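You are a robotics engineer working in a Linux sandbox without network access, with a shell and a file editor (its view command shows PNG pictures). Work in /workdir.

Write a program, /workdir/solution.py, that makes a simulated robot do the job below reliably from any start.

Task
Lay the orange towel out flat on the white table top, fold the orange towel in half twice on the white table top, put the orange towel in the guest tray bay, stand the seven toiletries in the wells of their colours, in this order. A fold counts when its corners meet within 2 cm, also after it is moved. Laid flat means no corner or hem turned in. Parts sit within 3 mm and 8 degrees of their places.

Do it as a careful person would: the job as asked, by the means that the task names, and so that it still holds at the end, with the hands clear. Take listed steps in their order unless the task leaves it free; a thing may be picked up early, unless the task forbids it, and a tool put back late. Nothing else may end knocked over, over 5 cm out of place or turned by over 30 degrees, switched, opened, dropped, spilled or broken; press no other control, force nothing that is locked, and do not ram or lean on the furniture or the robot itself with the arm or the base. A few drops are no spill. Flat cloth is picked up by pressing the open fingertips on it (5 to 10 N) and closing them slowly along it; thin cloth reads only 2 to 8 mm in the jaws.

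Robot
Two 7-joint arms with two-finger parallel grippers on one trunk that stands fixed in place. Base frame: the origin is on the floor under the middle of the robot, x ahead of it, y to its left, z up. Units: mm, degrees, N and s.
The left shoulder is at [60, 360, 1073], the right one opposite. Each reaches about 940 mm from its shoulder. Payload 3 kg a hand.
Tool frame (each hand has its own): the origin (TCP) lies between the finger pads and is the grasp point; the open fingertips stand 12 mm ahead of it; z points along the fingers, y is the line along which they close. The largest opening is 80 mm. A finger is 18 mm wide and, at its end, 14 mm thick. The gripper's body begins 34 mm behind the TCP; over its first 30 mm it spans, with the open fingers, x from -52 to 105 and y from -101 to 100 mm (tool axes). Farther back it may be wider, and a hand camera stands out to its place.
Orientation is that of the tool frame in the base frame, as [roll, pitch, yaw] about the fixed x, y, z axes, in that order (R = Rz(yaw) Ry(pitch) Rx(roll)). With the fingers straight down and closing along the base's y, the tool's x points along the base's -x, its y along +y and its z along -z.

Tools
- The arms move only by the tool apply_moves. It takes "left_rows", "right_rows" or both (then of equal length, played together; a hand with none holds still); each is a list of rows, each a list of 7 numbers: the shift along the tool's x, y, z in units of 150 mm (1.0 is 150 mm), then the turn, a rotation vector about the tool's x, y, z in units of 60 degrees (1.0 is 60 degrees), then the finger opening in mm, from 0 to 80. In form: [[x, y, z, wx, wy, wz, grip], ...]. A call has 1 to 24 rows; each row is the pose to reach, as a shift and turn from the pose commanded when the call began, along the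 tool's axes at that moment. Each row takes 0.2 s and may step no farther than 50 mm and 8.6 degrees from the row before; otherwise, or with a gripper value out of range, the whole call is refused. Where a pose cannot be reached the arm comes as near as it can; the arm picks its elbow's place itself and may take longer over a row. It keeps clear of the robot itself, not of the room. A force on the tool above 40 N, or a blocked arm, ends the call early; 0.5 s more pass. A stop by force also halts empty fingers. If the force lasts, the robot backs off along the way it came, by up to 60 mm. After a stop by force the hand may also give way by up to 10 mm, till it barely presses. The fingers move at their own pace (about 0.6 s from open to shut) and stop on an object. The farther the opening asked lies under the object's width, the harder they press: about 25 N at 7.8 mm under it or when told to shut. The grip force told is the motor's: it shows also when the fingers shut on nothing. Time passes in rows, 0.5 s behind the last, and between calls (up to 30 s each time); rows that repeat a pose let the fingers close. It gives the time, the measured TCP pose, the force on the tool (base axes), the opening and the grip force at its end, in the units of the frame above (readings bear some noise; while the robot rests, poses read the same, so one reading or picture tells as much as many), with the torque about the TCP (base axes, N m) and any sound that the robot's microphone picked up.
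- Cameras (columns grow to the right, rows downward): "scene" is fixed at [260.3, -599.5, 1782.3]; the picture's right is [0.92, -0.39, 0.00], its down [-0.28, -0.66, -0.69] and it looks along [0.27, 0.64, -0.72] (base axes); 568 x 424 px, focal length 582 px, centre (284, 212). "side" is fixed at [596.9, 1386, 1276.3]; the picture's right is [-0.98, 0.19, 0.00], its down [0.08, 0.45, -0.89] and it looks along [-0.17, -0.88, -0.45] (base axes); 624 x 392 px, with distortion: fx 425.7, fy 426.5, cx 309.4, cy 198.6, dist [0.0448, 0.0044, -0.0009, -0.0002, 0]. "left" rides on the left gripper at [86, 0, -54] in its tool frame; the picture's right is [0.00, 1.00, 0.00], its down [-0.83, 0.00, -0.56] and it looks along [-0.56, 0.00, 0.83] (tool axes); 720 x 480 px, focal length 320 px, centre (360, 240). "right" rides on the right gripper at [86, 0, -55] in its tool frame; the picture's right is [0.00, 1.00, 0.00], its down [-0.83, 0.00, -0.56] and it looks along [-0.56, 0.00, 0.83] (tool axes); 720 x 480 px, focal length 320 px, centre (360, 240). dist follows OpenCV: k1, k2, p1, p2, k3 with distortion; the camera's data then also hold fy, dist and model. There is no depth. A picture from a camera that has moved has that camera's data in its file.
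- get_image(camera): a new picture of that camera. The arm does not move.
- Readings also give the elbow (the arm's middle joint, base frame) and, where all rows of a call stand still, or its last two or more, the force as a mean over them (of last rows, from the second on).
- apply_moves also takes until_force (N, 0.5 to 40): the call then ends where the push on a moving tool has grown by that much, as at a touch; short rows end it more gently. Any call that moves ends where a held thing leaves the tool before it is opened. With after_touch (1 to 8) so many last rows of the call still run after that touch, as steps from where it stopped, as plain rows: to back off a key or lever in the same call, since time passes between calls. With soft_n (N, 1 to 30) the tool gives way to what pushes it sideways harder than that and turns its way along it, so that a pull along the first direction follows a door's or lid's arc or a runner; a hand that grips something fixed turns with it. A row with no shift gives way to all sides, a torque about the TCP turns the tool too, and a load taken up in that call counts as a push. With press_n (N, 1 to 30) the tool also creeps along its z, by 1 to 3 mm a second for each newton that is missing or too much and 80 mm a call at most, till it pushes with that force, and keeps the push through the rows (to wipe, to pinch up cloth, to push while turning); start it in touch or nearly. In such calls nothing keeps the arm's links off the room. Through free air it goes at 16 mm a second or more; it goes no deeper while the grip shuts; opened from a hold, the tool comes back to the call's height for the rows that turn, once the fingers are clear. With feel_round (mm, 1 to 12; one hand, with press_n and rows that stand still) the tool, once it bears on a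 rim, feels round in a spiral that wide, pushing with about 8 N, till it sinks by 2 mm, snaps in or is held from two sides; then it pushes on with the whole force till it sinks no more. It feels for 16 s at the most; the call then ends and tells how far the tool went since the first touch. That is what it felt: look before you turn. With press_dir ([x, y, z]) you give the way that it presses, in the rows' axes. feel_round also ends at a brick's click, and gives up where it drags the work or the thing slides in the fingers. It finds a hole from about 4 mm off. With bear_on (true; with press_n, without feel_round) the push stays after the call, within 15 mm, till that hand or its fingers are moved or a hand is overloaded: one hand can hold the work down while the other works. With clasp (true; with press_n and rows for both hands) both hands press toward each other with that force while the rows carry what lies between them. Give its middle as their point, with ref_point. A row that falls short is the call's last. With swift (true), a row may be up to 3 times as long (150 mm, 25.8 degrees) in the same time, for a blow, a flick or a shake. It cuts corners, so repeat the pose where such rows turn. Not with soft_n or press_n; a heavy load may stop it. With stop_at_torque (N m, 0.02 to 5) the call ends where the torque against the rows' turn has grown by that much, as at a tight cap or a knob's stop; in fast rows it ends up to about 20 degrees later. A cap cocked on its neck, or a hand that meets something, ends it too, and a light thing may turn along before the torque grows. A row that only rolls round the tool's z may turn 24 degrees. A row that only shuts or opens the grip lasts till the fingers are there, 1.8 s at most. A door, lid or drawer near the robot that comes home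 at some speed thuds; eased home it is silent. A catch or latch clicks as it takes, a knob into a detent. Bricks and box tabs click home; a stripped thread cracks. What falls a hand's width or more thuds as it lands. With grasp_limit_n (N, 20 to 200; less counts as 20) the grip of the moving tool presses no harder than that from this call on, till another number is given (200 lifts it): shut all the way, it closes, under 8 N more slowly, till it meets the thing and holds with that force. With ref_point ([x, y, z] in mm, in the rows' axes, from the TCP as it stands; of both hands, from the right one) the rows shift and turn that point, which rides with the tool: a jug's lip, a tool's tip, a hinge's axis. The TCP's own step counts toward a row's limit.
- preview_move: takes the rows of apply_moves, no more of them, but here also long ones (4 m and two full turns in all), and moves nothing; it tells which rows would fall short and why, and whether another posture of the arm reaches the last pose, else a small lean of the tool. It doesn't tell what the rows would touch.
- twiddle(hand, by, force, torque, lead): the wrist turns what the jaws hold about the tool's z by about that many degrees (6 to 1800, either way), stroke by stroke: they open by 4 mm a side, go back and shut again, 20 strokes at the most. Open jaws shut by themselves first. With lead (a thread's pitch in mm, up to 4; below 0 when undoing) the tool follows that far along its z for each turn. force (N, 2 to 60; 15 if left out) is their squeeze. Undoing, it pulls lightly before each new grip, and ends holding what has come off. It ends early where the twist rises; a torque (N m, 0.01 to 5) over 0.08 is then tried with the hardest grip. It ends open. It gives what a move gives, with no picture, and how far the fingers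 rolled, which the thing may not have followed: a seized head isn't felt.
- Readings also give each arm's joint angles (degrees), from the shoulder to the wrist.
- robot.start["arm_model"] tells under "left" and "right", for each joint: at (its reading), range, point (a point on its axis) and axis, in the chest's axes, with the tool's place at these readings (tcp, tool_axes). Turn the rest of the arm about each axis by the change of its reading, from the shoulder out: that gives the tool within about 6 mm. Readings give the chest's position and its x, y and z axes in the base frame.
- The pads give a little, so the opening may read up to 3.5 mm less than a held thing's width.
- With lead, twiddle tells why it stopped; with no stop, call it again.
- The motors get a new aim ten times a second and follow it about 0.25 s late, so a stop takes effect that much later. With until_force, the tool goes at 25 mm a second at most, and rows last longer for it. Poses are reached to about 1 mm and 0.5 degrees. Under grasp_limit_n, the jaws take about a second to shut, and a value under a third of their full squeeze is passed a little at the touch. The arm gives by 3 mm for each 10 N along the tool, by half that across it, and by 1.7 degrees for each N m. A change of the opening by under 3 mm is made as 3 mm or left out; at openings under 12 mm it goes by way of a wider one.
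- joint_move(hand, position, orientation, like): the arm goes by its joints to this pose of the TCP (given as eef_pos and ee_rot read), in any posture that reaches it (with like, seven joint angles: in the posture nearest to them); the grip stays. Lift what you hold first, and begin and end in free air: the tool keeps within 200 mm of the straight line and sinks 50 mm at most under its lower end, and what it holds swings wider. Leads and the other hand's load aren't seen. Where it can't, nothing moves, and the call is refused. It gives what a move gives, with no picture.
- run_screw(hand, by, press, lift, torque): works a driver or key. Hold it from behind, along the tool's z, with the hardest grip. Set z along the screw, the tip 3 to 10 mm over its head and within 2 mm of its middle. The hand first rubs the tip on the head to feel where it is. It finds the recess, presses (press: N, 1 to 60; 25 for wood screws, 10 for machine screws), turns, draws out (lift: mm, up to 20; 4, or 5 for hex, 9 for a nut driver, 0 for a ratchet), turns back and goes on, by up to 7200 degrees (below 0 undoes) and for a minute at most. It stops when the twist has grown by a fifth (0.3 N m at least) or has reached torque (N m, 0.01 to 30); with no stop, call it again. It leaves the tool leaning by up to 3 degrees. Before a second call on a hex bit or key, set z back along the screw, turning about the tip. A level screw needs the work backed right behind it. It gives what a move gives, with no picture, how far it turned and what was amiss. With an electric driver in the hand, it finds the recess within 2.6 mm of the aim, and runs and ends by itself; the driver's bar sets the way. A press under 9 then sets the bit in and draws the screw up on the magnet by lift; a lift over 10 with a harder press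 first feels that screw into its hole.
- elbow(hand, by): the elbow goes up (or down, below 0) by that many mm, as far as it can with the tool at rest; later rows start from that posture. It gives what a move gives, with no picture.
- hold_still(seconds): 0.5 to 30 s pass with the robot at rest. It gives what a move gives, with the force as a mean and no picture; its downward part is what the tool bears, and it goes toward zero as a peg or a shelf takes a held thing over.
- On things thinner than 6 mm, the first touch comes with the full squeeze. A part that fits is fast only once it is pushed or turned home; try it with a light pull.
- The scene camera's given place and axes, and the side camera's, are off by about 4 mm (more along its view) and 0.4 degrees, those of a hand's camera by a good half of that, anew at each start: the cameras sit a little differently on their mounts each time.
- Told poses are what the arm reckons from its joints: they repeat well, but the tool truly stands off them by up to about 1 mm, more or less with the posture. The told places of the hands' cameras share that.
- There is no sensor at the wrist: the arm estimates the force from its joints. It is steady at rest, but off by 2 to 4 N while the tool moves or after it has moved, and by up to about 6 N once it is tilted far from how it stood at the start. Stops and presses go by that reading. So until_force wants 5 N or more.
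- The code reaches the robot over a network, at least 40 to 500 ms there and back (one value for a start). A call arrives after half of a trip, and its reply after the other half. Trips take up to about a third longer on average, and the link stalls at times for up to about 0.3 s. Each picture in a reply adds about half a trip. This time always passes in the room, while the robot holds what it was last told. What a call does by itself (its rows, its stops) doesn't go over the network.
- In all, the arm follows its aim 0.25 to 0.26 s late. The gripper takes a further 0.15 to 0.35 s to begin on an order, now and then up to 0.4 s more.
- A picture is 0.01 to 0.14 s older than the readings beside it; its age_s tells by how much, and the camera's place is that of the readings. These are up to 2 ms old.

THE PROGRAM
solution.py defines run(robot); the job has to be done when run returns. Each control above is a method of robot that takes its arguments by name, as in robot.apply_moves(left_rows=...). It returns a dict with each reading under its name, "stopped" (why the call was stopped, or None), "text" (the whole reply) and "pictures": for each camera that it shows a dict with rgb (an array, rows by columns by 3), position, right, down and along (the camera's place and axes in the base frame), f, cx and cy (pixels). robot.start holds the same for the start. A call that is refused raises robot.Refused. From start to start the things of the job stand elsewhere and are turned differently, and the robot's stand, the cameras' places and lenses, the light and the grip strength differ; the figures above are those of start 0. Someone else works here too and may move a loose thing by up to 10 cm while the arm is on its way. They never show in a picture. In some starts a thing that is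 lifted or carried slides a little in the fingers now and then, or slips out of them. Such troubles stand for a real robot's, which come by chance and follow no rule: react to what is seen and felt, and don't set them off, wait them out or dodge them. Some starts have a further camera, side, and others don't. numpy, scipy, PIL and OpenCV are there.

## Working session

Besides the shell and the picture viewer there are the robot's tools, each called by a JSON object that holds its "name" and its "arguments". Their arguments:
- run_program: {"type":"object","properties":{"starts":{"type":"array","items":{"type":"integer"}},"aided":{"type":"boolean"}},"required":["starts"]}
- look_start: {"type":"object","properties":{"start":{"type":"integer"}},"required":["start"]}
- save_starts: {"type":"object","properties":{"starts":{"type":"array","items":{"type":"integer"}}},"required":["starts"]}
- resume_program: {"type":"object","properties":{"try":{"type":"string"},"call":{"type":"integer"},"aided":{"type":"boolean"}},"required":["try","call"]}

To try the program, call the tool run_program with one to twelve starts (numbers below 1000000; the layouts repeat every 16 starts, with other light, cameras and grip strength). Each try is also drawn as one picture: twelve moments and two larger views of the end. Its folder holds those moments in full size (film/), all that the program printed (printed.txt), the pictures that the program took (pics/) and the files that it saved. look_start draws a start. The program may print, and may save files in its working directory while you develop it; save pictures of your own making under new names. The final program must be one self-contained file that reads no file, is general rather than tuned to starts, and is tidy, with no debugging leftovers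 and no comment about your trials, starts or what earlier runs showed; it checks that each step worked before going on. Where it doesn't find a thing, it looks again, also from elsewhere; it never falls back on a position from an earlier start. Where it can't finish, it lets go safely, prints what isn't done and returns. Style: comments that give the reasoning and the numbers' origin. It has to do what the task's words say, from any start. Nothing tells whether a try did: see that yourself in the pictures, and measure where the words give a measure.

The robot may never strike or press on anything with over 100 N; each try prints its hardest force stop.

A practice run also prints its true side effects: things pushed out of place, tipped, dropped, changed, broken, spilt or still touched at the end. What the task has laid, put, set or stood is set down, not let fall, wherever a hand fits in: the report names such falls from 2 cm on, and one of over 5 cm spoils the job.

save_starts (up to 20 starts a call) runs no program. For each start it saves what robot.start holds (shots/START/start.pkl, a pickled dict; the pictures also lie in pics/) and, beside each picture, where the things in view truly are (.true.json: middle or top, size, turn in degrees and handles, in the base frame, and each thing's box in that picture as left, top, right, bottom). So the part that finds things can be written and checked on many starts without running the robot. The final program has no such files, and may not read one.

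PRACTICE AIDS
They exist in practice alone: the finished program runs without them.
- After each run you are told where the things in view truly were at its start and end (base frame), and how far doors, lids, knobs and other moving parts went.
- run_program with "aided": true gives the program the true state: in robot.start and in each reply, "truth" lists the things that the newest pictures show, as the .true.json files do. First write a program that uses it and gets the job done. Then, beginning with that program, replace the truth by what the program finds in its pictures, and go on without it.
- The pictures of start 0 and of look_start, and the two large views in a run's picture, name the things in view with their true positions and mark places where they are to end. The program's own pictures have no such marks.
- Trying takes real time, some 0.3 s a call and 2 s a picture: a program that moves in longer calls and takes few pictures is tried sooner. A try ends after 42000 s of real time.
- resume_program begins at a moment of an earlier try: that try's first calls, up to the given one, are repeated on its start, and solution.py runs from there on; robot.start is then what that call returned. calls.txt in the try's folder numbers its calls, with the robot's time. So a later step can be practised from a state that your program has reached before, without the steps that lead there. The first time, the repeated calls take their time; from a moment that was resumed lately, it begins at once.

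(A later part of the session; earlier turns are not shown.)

```bash
cd /workdir; wc -l p/*.py; cat p/f_towel.py
```

```text
  292 p/a_arms.py
  385 p/b_see.py
  195 p/c_room.py
   61 p/d_outline.py
  384 p/e_bottles.py
  351 p/f_towel.py
    8 p/t_bottles.py
   39 p/t_dev.py
   10 p/t_flat.py
    8 p/t_lying.py
   16 p/t_probe.py
   19 p/t_survey.py
   17 p/t_towel.py
 1785 total

# ---------------------------------------------------------------- laying out and folding the towel

TIP = 12.           # the fingertips stand this far ahead of the TCP
LEAST_GAP = 2.3     # one layer reads about 4 between the fingers; under this they hold nothing
CHEAPEST = operator.itemgetter(0)


class Folder:
    """Lays the towel out, folds it and puts it in the bay.

    The heap is opened step by step. Dragged by one corner, the towel becomes a kite, which shows the
    opposite corner or a long hem. Hung from its diagonal and laid down, it always has a long hem on
    top. Hung from a long hem and laid down, it is flat, or will be after a second pass.
    """

    def __init__(self, room, stocker):
        self.room, self.arms, self.stocker = room, room.arms, stocker
        self.centre = np.array([room.near + 210, room.tray.outline()[:, 1].max() + 310])     # where to look for it
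        self.used = []          # places where a pinch failed, or where the fingers last let go

    # ---- looking

    def look(self, hand='left', height=430, layers=1):
        """The outline of the whole towel from straight above; the slight pitch keeps the fingers out of the way."""
        room, outline = self.room, None
        for shift in ((0, 0), (0, 0), (0, 0), (0, -250), (150, 250), (0, -600)):
            spot = self.centre + (0 if outline else np.array(shift))
            hand = hand if spot[1] > -120 else 'right'
            with contextlib.suppress(Trouble):
                outline = Outline(self.arms.look(hand, spot, height, 8), room, TABLE + LAYER * layers)
                self.centre, height = outline.centre, min(height + 50, 520)
                if outline.whole and norm(outline.centre - spot) < 110:
                    break
        if outline is None:
            raise Trouble('the towel was not found')
        # A heap is up to 85 high, and its height goes with how little of the table it covers.
        room.cloth = raised(outline.points[::401], TABLE + np.clip(24 / (outline.area * layers), 20, 85))
        show(outline)
        return outline

    def find_corner(self, hand, expected, layers=1):
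        """Where a corner is now, seen by a hand that holds the towel; a pinch drags the cloth by up to 20."""
        outline = Outline(self.arms.picture(hand), self.room, TABLE + LAYER * layers)
        show(outline, [expected])
        found = min((corner.point for corner in outline.corners if abs(corner.angle - 90) < 25),
                    key=lambda point: norm(point - expected), default=expected)
        log('   corner', expected, found - expected)
        return found if norm(found - expected) < 30 else expected

    @staticmethod
    def rectangle(outline, width, length, slack, skew):
        """The outline's corners, anticlockwise from the near right one, if it is a rectangle of this size."""
        points = np.array([corner.point for corner in outline.corners if abs(corner.angle - 90) < skew and corner.bend < skew / 4])
        if len(points) != 4:
            return None
        points = np.roll(points, -np.argmin(points.sum(1)), axis=0)
        sides = np.linalg.norm(np.roll(points, -1, axis=0) - points, axis=1)
        log('   sides', sides, 'area', outline.area)
        spare = outline.area * WIDTH * LENGTH - width * length
        return points if np.abs(sides - [width, length] * 2).max() < slack and abs(spare) < slack * length else None

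    # ---- the place of work

    def clear_site(self):
        """Chooses where to lay the towel out: within both arms' reach, and with the fewest bottles to move aside."""
        room = self.room

        def in_the_way(site):
            return [name for name, (foot, _) in room.loose.items() if crowds(foot[:2] - site)]

        def cost(site):
            far_right = stretch('right', pitched([*site + [WIDTH - 12, 22], TABLE + 15], 90, 0, 0))
            near_left = stretch('left', pitched([*site + [12, LENGTH - 22], TABLE + 15], -90, 0, 0))
            return (max(far_right - 695, 0) + max(262 - near_left, 0) + 30 * len(in_the_way(site))
                    + norm(site - [room.near + 65, room.left - 85 - LENGTH]) / 20)

        room.site = min(grid(room.near + np.arange(35, 200, 10), np.arange(
            room.tray.outline()[:, 1].max() + 35, room.left - 35 - LENGTH, 10), 0)[..., :2].reshape(-1, 2), key=cost)
        log('site', room.site, in_the_way(room.site))
        for _ in range(6):
            if not in_the_way(room.site):
                return
            try:
                self.stocker.shift(in_the_way(room.site))
            except Trouble as trouble:
                log('TROUBLE', trouble)
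                self.stocker.recover()
                room.scan()

    # ---- pinching

    def pinch_pose(self, hand, corner, hem, inward, turns=(0,), inset=22, opening=50, layers=1):
        """(cost, pose) for a pinch across the hem that runs from a corner, or turned by one of `turns`.

        One finger lands on the cloth and the other just outside it, where it pushes the hem up. This is
        surer than a pinch on the cloth alone, over which the fingers may slide.
        """
        room, best = self.room, (np.inf, None)
        across = normal(hem) * np.sign(normal(hem) @ inward)
        point, obstacles = corner + inset * hem + (opening / 2 - 13) * across, room.obstacles(cloth=False)
        if point[0] < room.near + 18 or point[1] > room.left - 18:
            return best
        for turn, pitch, roll in itertools.product(turns, (0, -10, 8, -20, -30, -40), (0, 4, -4)):
            cost = abs(wrap(2 * turn)) / 16 + abs(turn) / 60 + abs(pitch) / 8 + abs(roll) / 2
            yaw = wrap(bearing(hem) + turn * np.sign(normal(hem) @ inward), middle_yaw(hand, point))
            if cost >= best[0] or abs(yaw - middle_yaw(hand, point)) > 145:
                continue
            pose = pitched([*point, TABLE + .5 + LAYER * layers], yaw, pitch, opening)
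            pose[4:6] += roll * normal(heading(yaw))
            pose[:3] -= TIP * axes(pose)[:, 2] - 9 * abs(np.sin(np.radians(pitch))) * UP    # 9: half a finger's width
            if all(in_reach(hand, lifted(pose, by)) for by in (0, 70)):
                space = room.clearance(pose, obstacles)
                if space > 5:
                    best = min(best, (cost + max(20 - space, 0) / 4, pose), key=CHEAPEST)
        return best

    def corner_pinch(self, hand, corner, turns):
        return min((self.pinch_pose(hand, corner.point, hem, corner.inward, turns) for hem in corner.sides), key=CHEAPEST)

    def approach(self, poses):
        """Brings the open fingers down to the cloth, ever more slowly, so that they don't strike the table."""
        arms, ways = self.arms, {}
        for hand, pose in poses.items():
            arms.unwind(hand)
            over = lifted(pose, TRAVEL - pose[2])
            over[4:6] = over[4:6] if in_reach(hand, over) else least_lean(hand, over)
            ways[hand] = arms.withdrawn(hand) + [over] + [lifted(pose, by) for by in (70, 35, 15, 7, 3, 1)]
        arms.move(ways)

    def pinch(self, poses):
        """Presses the fingertips on the cloth and closes them slowly along it, one hand after the other."""
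        arms = self.arms
        self.used += [pose[:2] for pose in poses.values()]
        self.approach(poses)
        for hand, pose in poses.items():
            arms.go(hand, *[dict(grip=grip) for grip in (pose[6], *np.linspace(pose[6], 13, 5), 0, 0)], press_n=7)
            if arms.gap(hand) < LEAST_GAP:
                raise Trouble('the fingers missed the towel')

    def let_go(self, *hands, opening=25):
        """Opens a little, so that the fingers don't push the cloth about, and draws them out upward."""
        poses = {hand: self.arms.pose[hand] for hand in hands}
        self.used = [pose[:2] for pose in poses.values()]
        self.arms.move({hand: [lifted(pose, by, opening) for by in (0, 25, 85)] for hand, pose in poses.items()})

    def worn(self, point):
        return any(norm(point - place) < 60 for place in self.used)

    def recover(self):
        """Lets the towel down onto the table if it is still held."""
        arms, used = self.arms, self.used
        holding = [hand for hand in HANDS if arms.pose[hand][6] < 10]
        if holding:
            with contextlib.suppress(Trouble):
                arms.move({hand: [dict(xy=np.minimum(arms.pose[hand][:2], [np.inf, self.room.left - 70]),
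                                       z=min(arms.pose[hand][2], TABLE + 45))] for hand in holding}, 30)
            self.let_go(*holding)
            self.used += used

    # ---- laying out

    def lay(self, span, way):
        """Hangs the towel between both hands and lays it down, away from the robot (way 1) or toward it (-1).

        The free edge touches down at the site's side, and the hands then sink as fast as they advance.
        """
        site = self.room.site
        start, middle = site[0] + WIDTH * (way < 0), min(site[1] + LENGTH / 2, self.room.left - span / 2 - 65)

        def sweep(marks, step):
            self.arms.move({hand: [dict(xy=(start + way * x, middle + SIDE[hand] * span / 2), z=TABLE + z, yaw=-90 * SIDE[hand])
                                   for x, z in marks] for hand in HANDS}, step)

        self.arms.move({hand: [dict(z=TABLE + 60)] for hand in HANDS})
        sweep([(120, 190), (-10, 320), (-40, 305)], 45)
        sweep([(-35, 282), (10, 255), (245, 50), (270, 35)], 30)
        self.let_go(*HANDS)
        self.centre = site + [WIDTH / 2, LENGTH / 2]

    def spread(self, outline):
        """Lays the towel out from a long hem, if one can be seen and taken at both ends."""
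        best = np.inf, None, None
        for left, right in itertools.permutations(outline.corners, 2):
            length, along = norm(left.point - right.point), unit(left.point - right.point)
            if not 425 < length < 515 or along[1] < .3:
                continue
            edge, inward, poses = outline.edge(right.point, left.point), left.inward + right.inward, {}
            cost = 40 * (1 - edge) + abs(length - LENGTH) / 8
            for hand, corner in zip(HANDS, (left, right)):
                effort, poses[hand] = self.pinch_pose(hand, corner.point, -SIDE[hand] * along, inward, (0, -10, 15, 30, 45, 65, 90))
                cost += effort + corner.bend + abs(corner.angle - 90) / 10 + 5 * self.worn(corner.point)
            log('   pair', left.point, right.point, 'edge', edge, 'cost', cost)
            if edge > .8 and cost < best[0]:
                best = cost, poses, np.sign(normal(along) @ inward)     # laid the way it lay, the hem falls flat
        _, poses, way = best
        if poses:
            self.pinch(poses)
            self.lay(min(LENGTH - 47, norm((poses['left'] - poses['right'])[:2]) + 25), way)
        return bool(poses)

    def drag_out(self, outline):
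        """Lifts the towel by the corner that stands out most, and drags it along the table into a kite."""
        arms, room = self.arms, self.room
        options = [(np.inf, None)]
        for corner in outline.corners:
            effort, pose = self.corner_pinch('left', corner, (0, 20, 45, 180))
            options.append((4 * effort + 2 * corner.bend + 40 * self.worn(corner.point) - norm(corner.point - outline.centre), pose))
        pose = min(options, key=CHEAPEST)[1]
        if pose is None:
            raise Trouble('no corner of the towel can be taken')
        self.pinch({'left': pose})
        # The diagonal is 560 long, so at 560 over the table the tip just hangs clear.
        foot = np.array([room.site[0] + 130, max(room.site[1] - 70, room.tray.outline()[:, 1].max() + 75)])
        head = np.array([room.site[0] + 190, min(foot[1] + 560, room.left - 15)])
        along = unit(head - foot)
        arms.go('left', dict(z=TABLE + 150), dict(xy=foot + 170 * along, z=TABLE + 560, yaw=-90), *[dict(xy=foot)] * 5)
        arms.go('left', dict(xy=foot + 90 * along, z=TABLE + 500), dict(xy=head - 30 * along, z=TABLE + 50), dict(xy=head, z=TABLE + 38))
        if arms.gap('left') < LEAST_GAP:
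            raise Trouble('the towel slipped from the fingers')
        self.centre = (foot + head) / 2
        return Outline(arms.look('right', foot + 190 * along, 420, 8), room)

    def open_kite(self, kite):
        """The right hand takes the far end of a long hem or of the diagonal, and both lay the towel down again."""
        head, options = self.arms.pose['left'][:2], [(np.inf, None)]
        show(kite)
        for corner in kite.corners:
            length, along = norm(head - corner.point), unit(head - corner.point)
            if length < 410:
                continue
            is_hem = length < 485 and max(side @ along for side in corner.sides) > .95 and kite.edge(corner.point, head) > .8
            if is_hem:
                cost, pose = self.pinch_pose('right', corner.point, along, corner.inward, (0, -10, 15, 30, 45, 65, 90))
                span, way = LENGTH - 47, np.sign(normal(along) @ corner.inward)
            else:
                cost, pose = self.corner_pinch('right', corner, (0, 20, 45))
                cost, span, way = cost + 6 + max(520 - length, 0) / 8, 490, -1
            cost += corner.bend + abs(corner.angle - 90) / 5
            log('   kite', corner.point, length, is_hem, cost)
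            options.append((cost, pose, min(span, length + 5), way))
        _, pose, *how = min(options, key=CHEAPEST)
        if pose is None:
            raise Trouble('the kite shows no second corner')
        self.pinch({'right': pose})
        self.lay(*how)

    def lay_flat(self):
        """Returns the flat towel's corners."""
        for attempt in range(9):
            try:
                outline = self.look()
                corners = self.rectangle(outline, WIDTH, LENGTH, 12, 13 + attempt / 2)
                if corners is not None:
                    log('FLAT', SPY[0].truth.get('orange towel', {}).get('lies_open'))
                    return corners
                if not self.spread(outline):
                    self.open_kite(self.drag_out(outline))
            except Trouble as trouble:
                log('TROUBLE', trouble)
                self.recover()
        raise Trouble('the towel could not be laid flat')

    # ---- folding

    def fold_lengthwise(self, corners):
        """Both hands take the near corners over to the far ones. Returns the strip's corners."""
        arms = self.arms
        along = unit(corners[2] + corners[3] - corners[0] - corners[1])
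        across = -normal(along)
        poses = {hand: self.pinch_pose(hand, corner, -SIDE[hand] * along, across)[1] for hand, corner in zip(HANDS, corners[[3, 0]])}
        if any(pose is None for pose in poses.values()):
            raise Trouble('the near corners are out of reach')
        self.pinch(poses)
        goals = {hand: corner - 19 * across for hand, corner in zip(HANDS, corners[[2, 1]])}

        def sweep(marks, step):
            arms.move({hand: [dict(xy=goal - short * across - 20 * SIDE[hand] * along, z=TABLE + z, yaw=poses[hand][3])
                              for short, z in marks] for hand, goal in goals.items()}, step)

        # The arc stays within the half width, so that the lying half is not pulled along.
        sweep([(270, 45), (200, 110), (140, 130), (140, 130)], 30)
        goals = {hand: self.find_corner(hand, goal) for hand, goal in goals.items()}
        sweep([(80, 95), (35, 50), (25, 38)], 25)       # the fingers hold the cloth 25 from its hem
        self.let_go(*HANDS)
        self.centre = np.mean(list(goals.values()), axis=0) - WIDTH / 4 * across
        return self.rectangle(self.look(height=380, layers=2), WIDTH / 2, LENGTH, 12, 25)

    def fold_across(self, corners):
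        """The left hand takes the strip's left end over to its right end. Returns the packet's corners."""
        arms = self.arms
        along = unit(corners[2] + corners[3] - corners[0] - corners[1])
        pose = self.pinch_pose('left', corners[2:].mean(0), -normal(along), -along, (0, 180), 0, 56, 2)[1]
        if pose is None:
            raise Trouble('the end of the towel is out of reach')
        self.pinch({'left': pose})
        ends = corners[:2] + 20 * along

        def sweep(marks, step):
            arms.go('left', *[dict(xy=ends.mean(0) + short * along, z=TABLE + z, yaw=pose[3]) for short, z in marks], step=step)

        sweep([(425, 50), (315, 150), (220, 190), (165, 160), (165, 160)], 30)
        # The open corner is the one that has to be met; the folded side only tells the direction.
        ends = ends + self.find_corner('left', ends[1], 2) - ends[1]
        sweep([(110, 120), (35, 60), (25 + SHORT, 48)], 25)
        self.let_go('left', opening=30)
        self.centre = ends.mean(0) + LENGTH / 4 * along
        return self.rectangle(self.look('right', 300, 4), WIDTH / 2, LENGTH / 2, 16, 30)

    # ---- the bay

    @staticmethod
    def astride(tip, inward, yaw, opening):
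        """The pose that has one fingertip at `tip`, on top of the packet, and the other on the ground beside it."""
        lean = np.degrees(np.arcsin(11.5 / (max(opening, 36) + 14)))
        c, s = heading(lean)
        return np.array([*(tip[:2] - (TIP * s + opening / 2 * c) * inward), tip[2] + TIP * c - opening / 2 * s, yaw,
                         *(lean * inward), opening])

    def carry(self, corners):
        """Takes the packet by its open end, which keeps its corners together, and lays it in the bay."""
        arms, room = self.arms, self.room
        inward = unit(corners[2] + corners[3] - corners[0] - corners[1])
        tip, yaw = raised(corners[:2].mean(0) + BITE * inward, TABLE + 8), bearing(inward) - 90
        # The inner finger stays where it is, so that the layers are not rubbed apart; the outer one pushes them up.
        self.approach({'right': lifted(self.astride(tip, inward, yaw, 70), 6)})
        arms.go('right', *[lifted(self.astride(tip, inward, yaw, 70), by) for by in (5, 3, 0)],
                *[self.astride(tip, inward, yaw, opening) for opening in np.arange(66, 21, -4)])
        shut = lifted(self.astride(tip, inward, yaw, 18), 0, 0)
        arms.go('right', shut, shut, shut)
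        arms.picture('right')
        here = shut[:2]
        arms.go('right', dict(xy=here + 10 * inward, z=TABLE + 60, lean=15 * inward),
                dict(xy=here + 50 * inward, z=TABLE + 140, lean=10 * inward), dict(xy=here + 90 * inward, z=TABLE + 260), step=30)
        arms.picture('right')
        out = heading(room.tray.angle) * np.sign(heading(room.tray.angle)[0])
        bay, yaw = room.tray.point(Tray.BAY) - 8 * out, bearing(out) + 90
        tip = raised(bay + (112 - BITE) * out, Tray.FLOOR + 22)
        # The way leads along the table's near side, where no bottles stand.
        arms.go('right', dict(xy=(bay[0] - 100, here[1]), z=TABLE + 270, yaw=yaw), dict(xy=bay - 100 * out), step=30)
        arms.picture('right')
        arms.go('right', *[dict(xy=bay + x * out, z=TABLE + z) for x, z in ((-135, 225), (-100, 185), (25, 70))],
                lifted(self.astride(tip, -out, yaw, 13), 0, 0), step=20)
        arms.picture('right')
        arms.go('right', *[self.astride(tip, -out, yaw, opening) for opening in np.linspace(20, 68, 6)])
        self.let_go('right', opening=68)
        self.centre = bay
        return self.rectangle(self.look('right', 300, 6), LENGTH / 2, WIDTH / 2, 16, 30)


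SHORT, BITE = 0, 54
```

```bash
cd /workdir; cat p/a_arms.py; cat p/t_dev.py p/t_towel.py
```

```text
"""Lay out and fold the orange towel, put it in the tray's bay, stand the toiletries in their wells.

Lengths are in mm and angles in degrees, in the robot's base frame. Everything is found with the two
hand cameras, and is looked at again just before it is touched, since loose things may be moved.
"""
import collections
import contextlib
import itertools
import operator

import cv2
import numpy as np
from scipy import ndimage, optimize, sparse, spatial
from scipy.spatial.transform import Rotation

HANDS = ('left', 'right')
SIDE = {'left': 1, 'right': -1}
SHOULDER = {'left': np.array([60., 360, 1073]), 'right': np.array([60., -360, 1073])}
CAMERA = np.array([85.5, 0, -54])   # a hand camera's place in the tool frame
CAMERA_TILT = 34.2                  # angle between its view and the fingers
TABLE = 740.                        # height of the table top
TRAVEL = TABLE + 150                # fingertips at this height clear everything that stands on the table
WIDTH, LENGTH, LAYER = 295., 477., 3.   # the flat towel's size, as measured in pictures, and its thickness


class Trouble(Exception):
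    """A step went wrong; the caller looks again and retries, or gives up."""


# ---------------------------------------------------------------- geometry

def norm(v):
    return float(np.linalg.norm(v))


def unit(v):
    return np.array(v, float) / max(norm(v), 1e-9)


def bearing(v):
    return np.degrees(np.arctan2(v[1], v[0]))


def heading(angle):
    return np.array([np.cos(np.radians(angle)), np.sin(np.radians(angle))])


def normal(v):
    """v turned left by a right angle."""
    return np.array([-v[1], v[0]])


def wrap(angle, middle=0.):
    return (angle - middle + 180) % 360 - 180 + middle


# A pose is [x, y, z, yaw, lean_x, lean_y, grip]. At yaw 0 the fingers close along the base's y and the
# camera is on the robot's side. The lean tells where the fingers point, in degrees from straight down.
# Yaw is kept unwrapped, so that interpolating it never winds the wrist through its end stop.

def axes(pose):
    lean = Rotation.from_rotvec([pose[5], -pose[4], 0], degrees=True)
    return (lean * Rotation.from_euler('z', pose[3], degrees=True)).as_matrix() @ np.diag([-1., 1, -1])


def lifted(pose, by, grip=None):
    pose = pose + by * np.eye(7)[2]
    pose[6] = pose[6] if grip is None else grip
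    return pose


def pitched(point, yaw, pitch, grip):
    """A pose that leans about the jaws' closing line; the camera sinks with a pitch above 0."""
    return np.array([*point, yaw, *(pitch * heading(yaw)), grip])


def middle_yaw(hand, xy):
    """The yaw at which the last joint (range -209 to 119) is in the middle of its travel."""
    return bearing(np.asarray(xy[:2]) - SHOULDER[hand][:2]) - 45 * SIDE[hand]


def easy_yaw(hand, xy, yaw, limit=140):
    """This yaw, or the one opposite (the jaws are symmetric) if the wrist would be near its stop."""
    middle = middle_yaw(hand, xy)
    return wrap(yaw if abs(wrap(yaw - middle)) < limit else yaw + 180, middle)


def stretch(hand, pose):
    """Distance from shoulder to wrist, which lies 207 behind the TCP and 88 off the tool's axis."""
    z = axes(pose)[:, 2]
    w = pose[:3] - SHOULDER[hand] - 207 * z
    return norm(w - 88 * unit(w - (w @ z) * z))


def in_reach(hand, pose):
    """Upper arm and forearm span 719 when straight and 241 when the elbow is as shut as the robot lets it go.

    The space just in front of the other shoulder belongs to the other arm.
    """
    return 243 < stretch(hand, pose) < 708 and (pose[0] > 300 or pose[1] * SIDE[hand] > -300)


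def least_lean(hand, point):
    """The smallest lean toward or away from the shoulder with which the hand reaches a point."""
    out = unit(point[:2] - SHOULDER[hand][:2])
    for angle in sorted(range(-40, 61, 2), key=abs):
        if 246 < stretch(hand, np.array([*point[:3], 0, *(angle * out), 0])) < 705:
            break
    return angle * out


def round_shoulder(hand, pose):
    """The pose, moved outward if the elbow would have to shut too far for it."""
    pose = pose.copy()
    while stretch(hand, pose) < 243:
        pose[:2] += 2 * unit(pose[:2] - SHOULDER[hand][:2])
    return pose


# ---------------------------------------------------------------- arms

class Arms:
    """Moves the hands through absolute poses and keeps track of what was commanded."""

    def __init__(self, robot):
        self.robot = robot
        self.reply = robot.hold_still(seconds=.5)
        self.pose = {hand: self.measured(hand) for hand in HANDS}
        for hand in HANDS:
            self.pose[hand][6] = 0 if self.reply[hand + '_gripper_force'] > 10 else min(80, round(self.gap(hand)))
        self.free_x = 660.      # up to here a hand can turn and lean without meeting the wall's rail
        self.mount = {}         # each hand camera's mounting error, found in its first picture

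    def gap(self, hand):
        return self.reply[hand + '_finger_gap']

    def measured(self, hand):
        turn = Rotation.from_euler('xyz', self.reply[hand + '_ee_rot'], degrees=True).as_matrix()
        point, z = np.array(self.reply[hand + '_eef_pos']), turn[:, 2]
        lean = unit(z[:2]) * np.degrees(np.arctan2(norm(z[:2]), -z[2]))
        x = Rotation.from_rotvec([-lean[1], lean[0], 0], degrees=True).apply(turn[:, 0])
        return np.array([*point, wrap(bearing(-x), middle_yaw(hand, point)), *lean, 0.])

    def sync(self, hand):
        self.pose[hand][:6] = self.measured(hand)[:6]

    @staticmethod
    def changed(hand, pose, xy=None, z=None, yaw=None, lean=None, grip=None):
        """A copy of the pose with some parts replaced; a moved hand leans as little as it can."""
        pose = pose.copy()
        for where, value in ((slice(0, 2), xy), (2, z), (3, yaw), (slice(4, 6), lean), (6, grip)):
            if value is not None:
                pose[where] = value
        if lean is None and (xy is not None or z is not None):
            pose[4:6] = least_lean(hand, pose)
        return pose

    def plan(self, ways, step):
        """Cuts the hands' ways into rows of at most `step` mm and 7.8 degrees (the limit is 8.6)."""
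        rows, last = [], {hand: self.pose[hand] for hand in ways}
        for marks in zip(*ways.values()):
            goal = {hand: self.changed(hand, last[hand], **mark) if isinstance(mark, dict) else np.array(mark, float)
                    for hand, mark in zip(ways, marks)}
            moves = [goal[hand] - last[hand] for hand in ways]
            count = int(np.ceil(max(max(1, norm(d[:3]) / step, norm(d[3:6]) / 7.8) for d in moves) - 1e-6))
            rows += [{hand: last[hand] + d * (i + 1) / count for hand, d in zip(ways, moves)} for i in range(count)]
            last = goal
        return rows

    def relative(self, hand, pose):
        back = axes(self.pose[hand]).T
        turn = Rotation.from_matrix(back @ axes(pose)).as_rotvec(degrees=True)
        return [float(v) for v in (*(back @ (pose - self.pose[hand])[:3] / 150), *(turn / 60), np.clip(pose[6], 0, 80))]

    def move(self, ways, step=45., least_gap=None, **options):
        """Takes each hand along its way, a list of poses or of changes to the pose before.

        Returns why the robot stopped early, or None. A stop that was not asked for raises Trouble.
        With least_gap, the way ends as soon as the fingers are found to have closed past that.
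        """
        rows = self.plan(ways, step)
        rows = self.plan({hand: [round_shoulder(hand, row[hand]) for row in rows] for hand in ways}, step + 2)
        while rows:
            batch, rows = rows[:24], rows[24:]
            self.reply = self.robot.apply_moves(
                **{hand + '_rows': [self.relative(hand, row[hand]) for row in batch] for hand in ways}, **options)
            stopped = self.reply['stopped']
            for hand in ways:
                self.pose[hand] = batch[-1][hand].copy()
                if stopped or 'press_n' in options:
                    self.sync(hand)
            if least_gap and any(self.gap(hand) < least_gap for hand in ways):
                return 'slipped'
            if not stopped:
                if any(norm((self.measured(hand) - self.pose[hand])[:3]) > 20 for hand in ways):
                    log([l for l in self.reply['text'].split('\n') if 'short' in l])
                    for hand in ways:
                        self.sync(hand)
                    raise Trouble('the arm fell short of its aim')
                continue
            if 'left the' not in stopped:
                if options.keys() & {'until_force', 'feel_round'}:
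                    return stopped
                raise Trouble(f'the arm was stopped: {stopped}')
            # Cloth settling in the jaws is also told as a loss, so finish the way and judge afterwards.
            done = np.argmin([sum(norm((row[h] - self.pose[h])[:6]) + .1 * abs(row[h][6] - self.gap(h)) for h in ways)
                              for row in batch])
            rest = batch[min(done + 1, len(batch) - 1):] + rows
            for hand in ways:
                self.pose[hand][6] = batch[done][hand][6]
            rows = self.plan({hand: [row[hand] for row in rest] for hand in ways}, step)
        return None

    def can_follow(self, hand, *way):
        rows = self.plan({hand: list(way)}, 150)
        rows = [self.relative(hand, rows[i][hand]) for i in np.unique(np.linspace(0, len(rows) - 1, 24).round().astype(int))]
        text = self.robot.preview_move(**{hand + '_rows': rows})['text']
        log('PREVIEW', text)
        return 'short by' not in text

    def go(self, hand, *way, **options):
        return self.move({hand: list(way)}, **options)

    def withdrawn(self, hand):
        """The way up to travel height and back from the wall, without turning."""
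        up = self.pose[hand].copy()
        up[2] = max(up[2], TRAVEL)
        back = up.copy()
        back[0] = min(back[0], self.free_x)
        if not in_reach(hand, back):
            back[4:6] = least_lean(hand, back)
        return [up, back]

    def park(self, *hands):
        """Out to the hand's own side, where it hinders neither the other arm nor its view."""
        spots = {hand: np.array([340., 680 * SIDE[hand]]) for hand in hands}
        ways = {hand: self.withdrawn(hand) + [dict(xy=spot, z=TABLE + 280, yaw=0, grip=80)]
                for hand, spot in spots.items() if norm(self.pose[hand][:2] - spot) > 10}
        for hand in ways:
            self.unwind(hand)
            ways[hand][:2] = self.withdrawn(hand)
        if ways:
            self.move(ways)

    def unwind(self, hand):
        """Elbow and forearm drift sideways over many moves, toward their stops; this sets them upright again."""
        joints = self.reply[hand + '_joint angles']
        if abs(joints[2]) < 55 and abs(joints[4]) < 85:
            return
        with contextlib.suppress(Trouble):
            self.go(hand, *self.withdrawn(hand))
            self.go(hand, lifted(self.pose[hand], max(TABLE + 230 - self.pose[hand][2], 0)))
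        out = np.clip(bearing(self.pose[hand][:2] - SHOULDER[hand][:2]), -45, 45)
        spot = SHOULDER[hand][:2] + 430 * heading(out)
        try:
            self.reply = self.robot.joint_move(hand=hand, position=[*spot.tolist(), TABLE + 260], orientation=[180, 0, 180],
                                               like=[float(out), -10, 0, 140, 0, 50, float(out)])
        except self.robot.Refused:
            self.reply = self.robot.elbow(hand=hand, by=200)
        self.sync(hand)

    def make_room(self, hand, xy):
        """Parks the other hand if it is empty and near the place where this one is going."""
        other = HANDS[hand == 'left']
        if self.pose[other][6] > 10 and SIDE[other] * (self.pose[other][1] - xy[1]) < 450:
            self.park(other)

    @staticmethod
    def viewpoint(xy, height, pitch=0., yaw=0.):
        """The pose that puts the camera over xy, looking `pitch` away from straight down toward `yaw`."""
        pose = pitched(np.zeros(3), yaw, pitch - CAMERA_TILT, 80)
        pose[:3] = np.array([*xy, TABLE + height]) - axes(pose) @ CAMERA
        return pose

    def picture(self, hand):
        shot = self.robot.get_image(camera=hand)['pictures'][hand]
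        if hand not in self.mount and self.gap(hand) > 79:
            self.mount[hand] = Picture(shot).mount()
        return Picture(shot, self.gap(hand), self.mount.get(hand, np.zeros(4)))

    def look(self, hand, xy, height, pitch=0., yaw=0.):
        """A picture from over xy, or from as near to that as the arm gets, aimed at the same spot."""
        aim = xy + height * np.tan(np.radians(pitch)) * heading(yaw)
        for back in range(0, 400, 15):
            eye = xy + back * unit(SHOULDER[hand][:2] - xy)
            pose = self.viewpoint(eye, height, np.degrees(np.arctan((aim - eye) @ heading(yaw) / height)), yaw)
            if stretch(hand, pose) < 690 and pose[0] < self.free_x + 30:
                break
        self.unwind(hand)
        self.make_room(hand, xy)
        self.go(hand, *self.withdrawn(hand), pose, pose)    # the repeated row lets the arm settle
        return self.picture(hand)

# ---- development only
import time, traceback
np.set_printoptions(precision=1, suppress=True, linewidth=250)
LOG = open('log.txt', 'w')
def log(*a): print(*[round(x, 2) if isinstance(x, float) else x for x in a], file=LOG, flush=True)
class Spy:
    def __init__(s, robot): s.r = robot; s.n = 0; s.truth = {t['name']: t for t in robot.start.get('truth', [])}; s.Refused = robot.Refused; s.start = robot.start
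    def __getattr__(s, name):
        def call(**k):
            t = time.time(); r = getattr(s.r, name)(**k); s.n += 1
            hs = [h for h in HANDS if (h + '_rows' in k or k.get('hand') == h) and h + '_eef_pos' in r]
            o = [f'[{s.n}] {name[:5]} {time.time() - t:.0f}s t={r.get("time")}', {a: b for a, b in k.items() if 'rows' not in a and 'dir' not in a} or '']
            for h in hs: o += [h[0].upper(), np.array(r[h + '_eef_pos']), np.array(r[h + '_ee_rot']).round(), 'F', np.array(r[h + '_ft_force']), 'gap', r[h + '_finger_gap'], np.round(r[h + '_joint angles']).astype(int)]
            log(*o, (r.get('stopped') or '').split(';')[0][11:])
            for t in r.get('truth', []):
                old = s.truth.get(t['name']); s.truth[t['name']] = t
                if t['name'] == 'orange towel':
                    if old is None or old['own_corners'] != t['own_corners']: log('     TRUTH', np.array(t['own_corners']).astype(int).tolist(), t['lies_open'], t['top_z'])
                elif old and 'centre' in old and 'centre' in t and 'towel' not in t['name'] and 'pyjama' not in t['name'] and norm(np.subtract(old['centre'], t['centre'])) > 1.5: log('     TRUTH', t['name'], t['centre'], t.get('tilt'))
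            return r
        return call
def report(room):
    T = room.arms.robot.truth
    log('edges', room.near, room.far, room.right, room.left, 'tray', room.tray.centre, room.tray.angle, 'bare', room.bare_wall[[0, -1]] if len(room.bare_wall) else None, room.bare_wall[np.nonzero(np.diff(room.bare_wall) > 11)[0][:, None] + [0, 1]])
    for n, (xy, ax) in room.loose.items():
        t = [v for k, v in T.items() if k.startswith(n) and 'table' not in k]
        log('   ', n, xy, ax, xy[:2] - t[0]['centre'][:2] if t else '')
SHOWN = [0]; SPY = [None]
def show(o, pts=()):
    spy = SPY[0]
    im = np.ascontiguousarray(np.clip(o.rgb * 200, 0, 255).astype(np.uint8)[..., ::-1])
    f = lambda p: tuple((np.array(p[:2]) - o.origin)[::-1].round().astype(int).tolist())
    for k in o.corners:
        cv2.circle(im, f(k.point), 6, (0, 255, 0), 1); cv2.putText(im, '%.0f/%.1f' % (k.angle, k.bend), f(k.point), 0, .6, (255, 0, 0), 2)
    for q in list(pts) + spy.truth.get('orange towel', {}).get('own_corners', []): cv2.circle(im, f(q), 3, (255, 0, 255), -1)
    lo = max(int(o.centre[1] - o.origin[1]) - 350, 0); lo = min(lo, im.shape[1] - 700)
    cv2.imwrite('o_%03d.jpg' % spy.n, im[:520, lo:lo + 700])
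    log('   outline', o.centre, 'area', o.area, o.whole, [(k.point.round().tolist(), round(k.angle), round(float(k.bend), 1)) for k in o.corners])
def spread_of(tag):
    K = np.array(SPY[0].truth['orange towel']['own_corners'], float)
    d = np.linalg.norm(K[:, None] - K[None], axis=-1)
    msg = (tag, SPY[0].n, round(SPY[0].r_time()), np.sort(d[np.triu_indices(4, 1)]).round().astype(int).tolist() if tag != 'flat' else SPY[0].truth['orange towel']['lies_open'])
    log('RESULT', *msg); print(*msg, end='; ')
def run(robot):
    SPY[0] = Spy(robot); arms = Arms(SPY[0]); room = Room(arms); SPY[0].r_time = lambda: arms.reply['time']
    try:
        room.survey()
        folder = Folder(room, Stocker(room))
        folder.look(); folder.clear_site()
        corners = folder.lay_flat(); spread_of('flat')
        corners = folder.fold_lengthwise(corners); spread_of('fold1')
        corners = folder.fold_across(corners); spread_of('fold2')
        corners = folder.carry(corners); spread_of('bay')
    except Exception as e:
        log(traceback.format_exc()); print('FAIL', repr(e))
```

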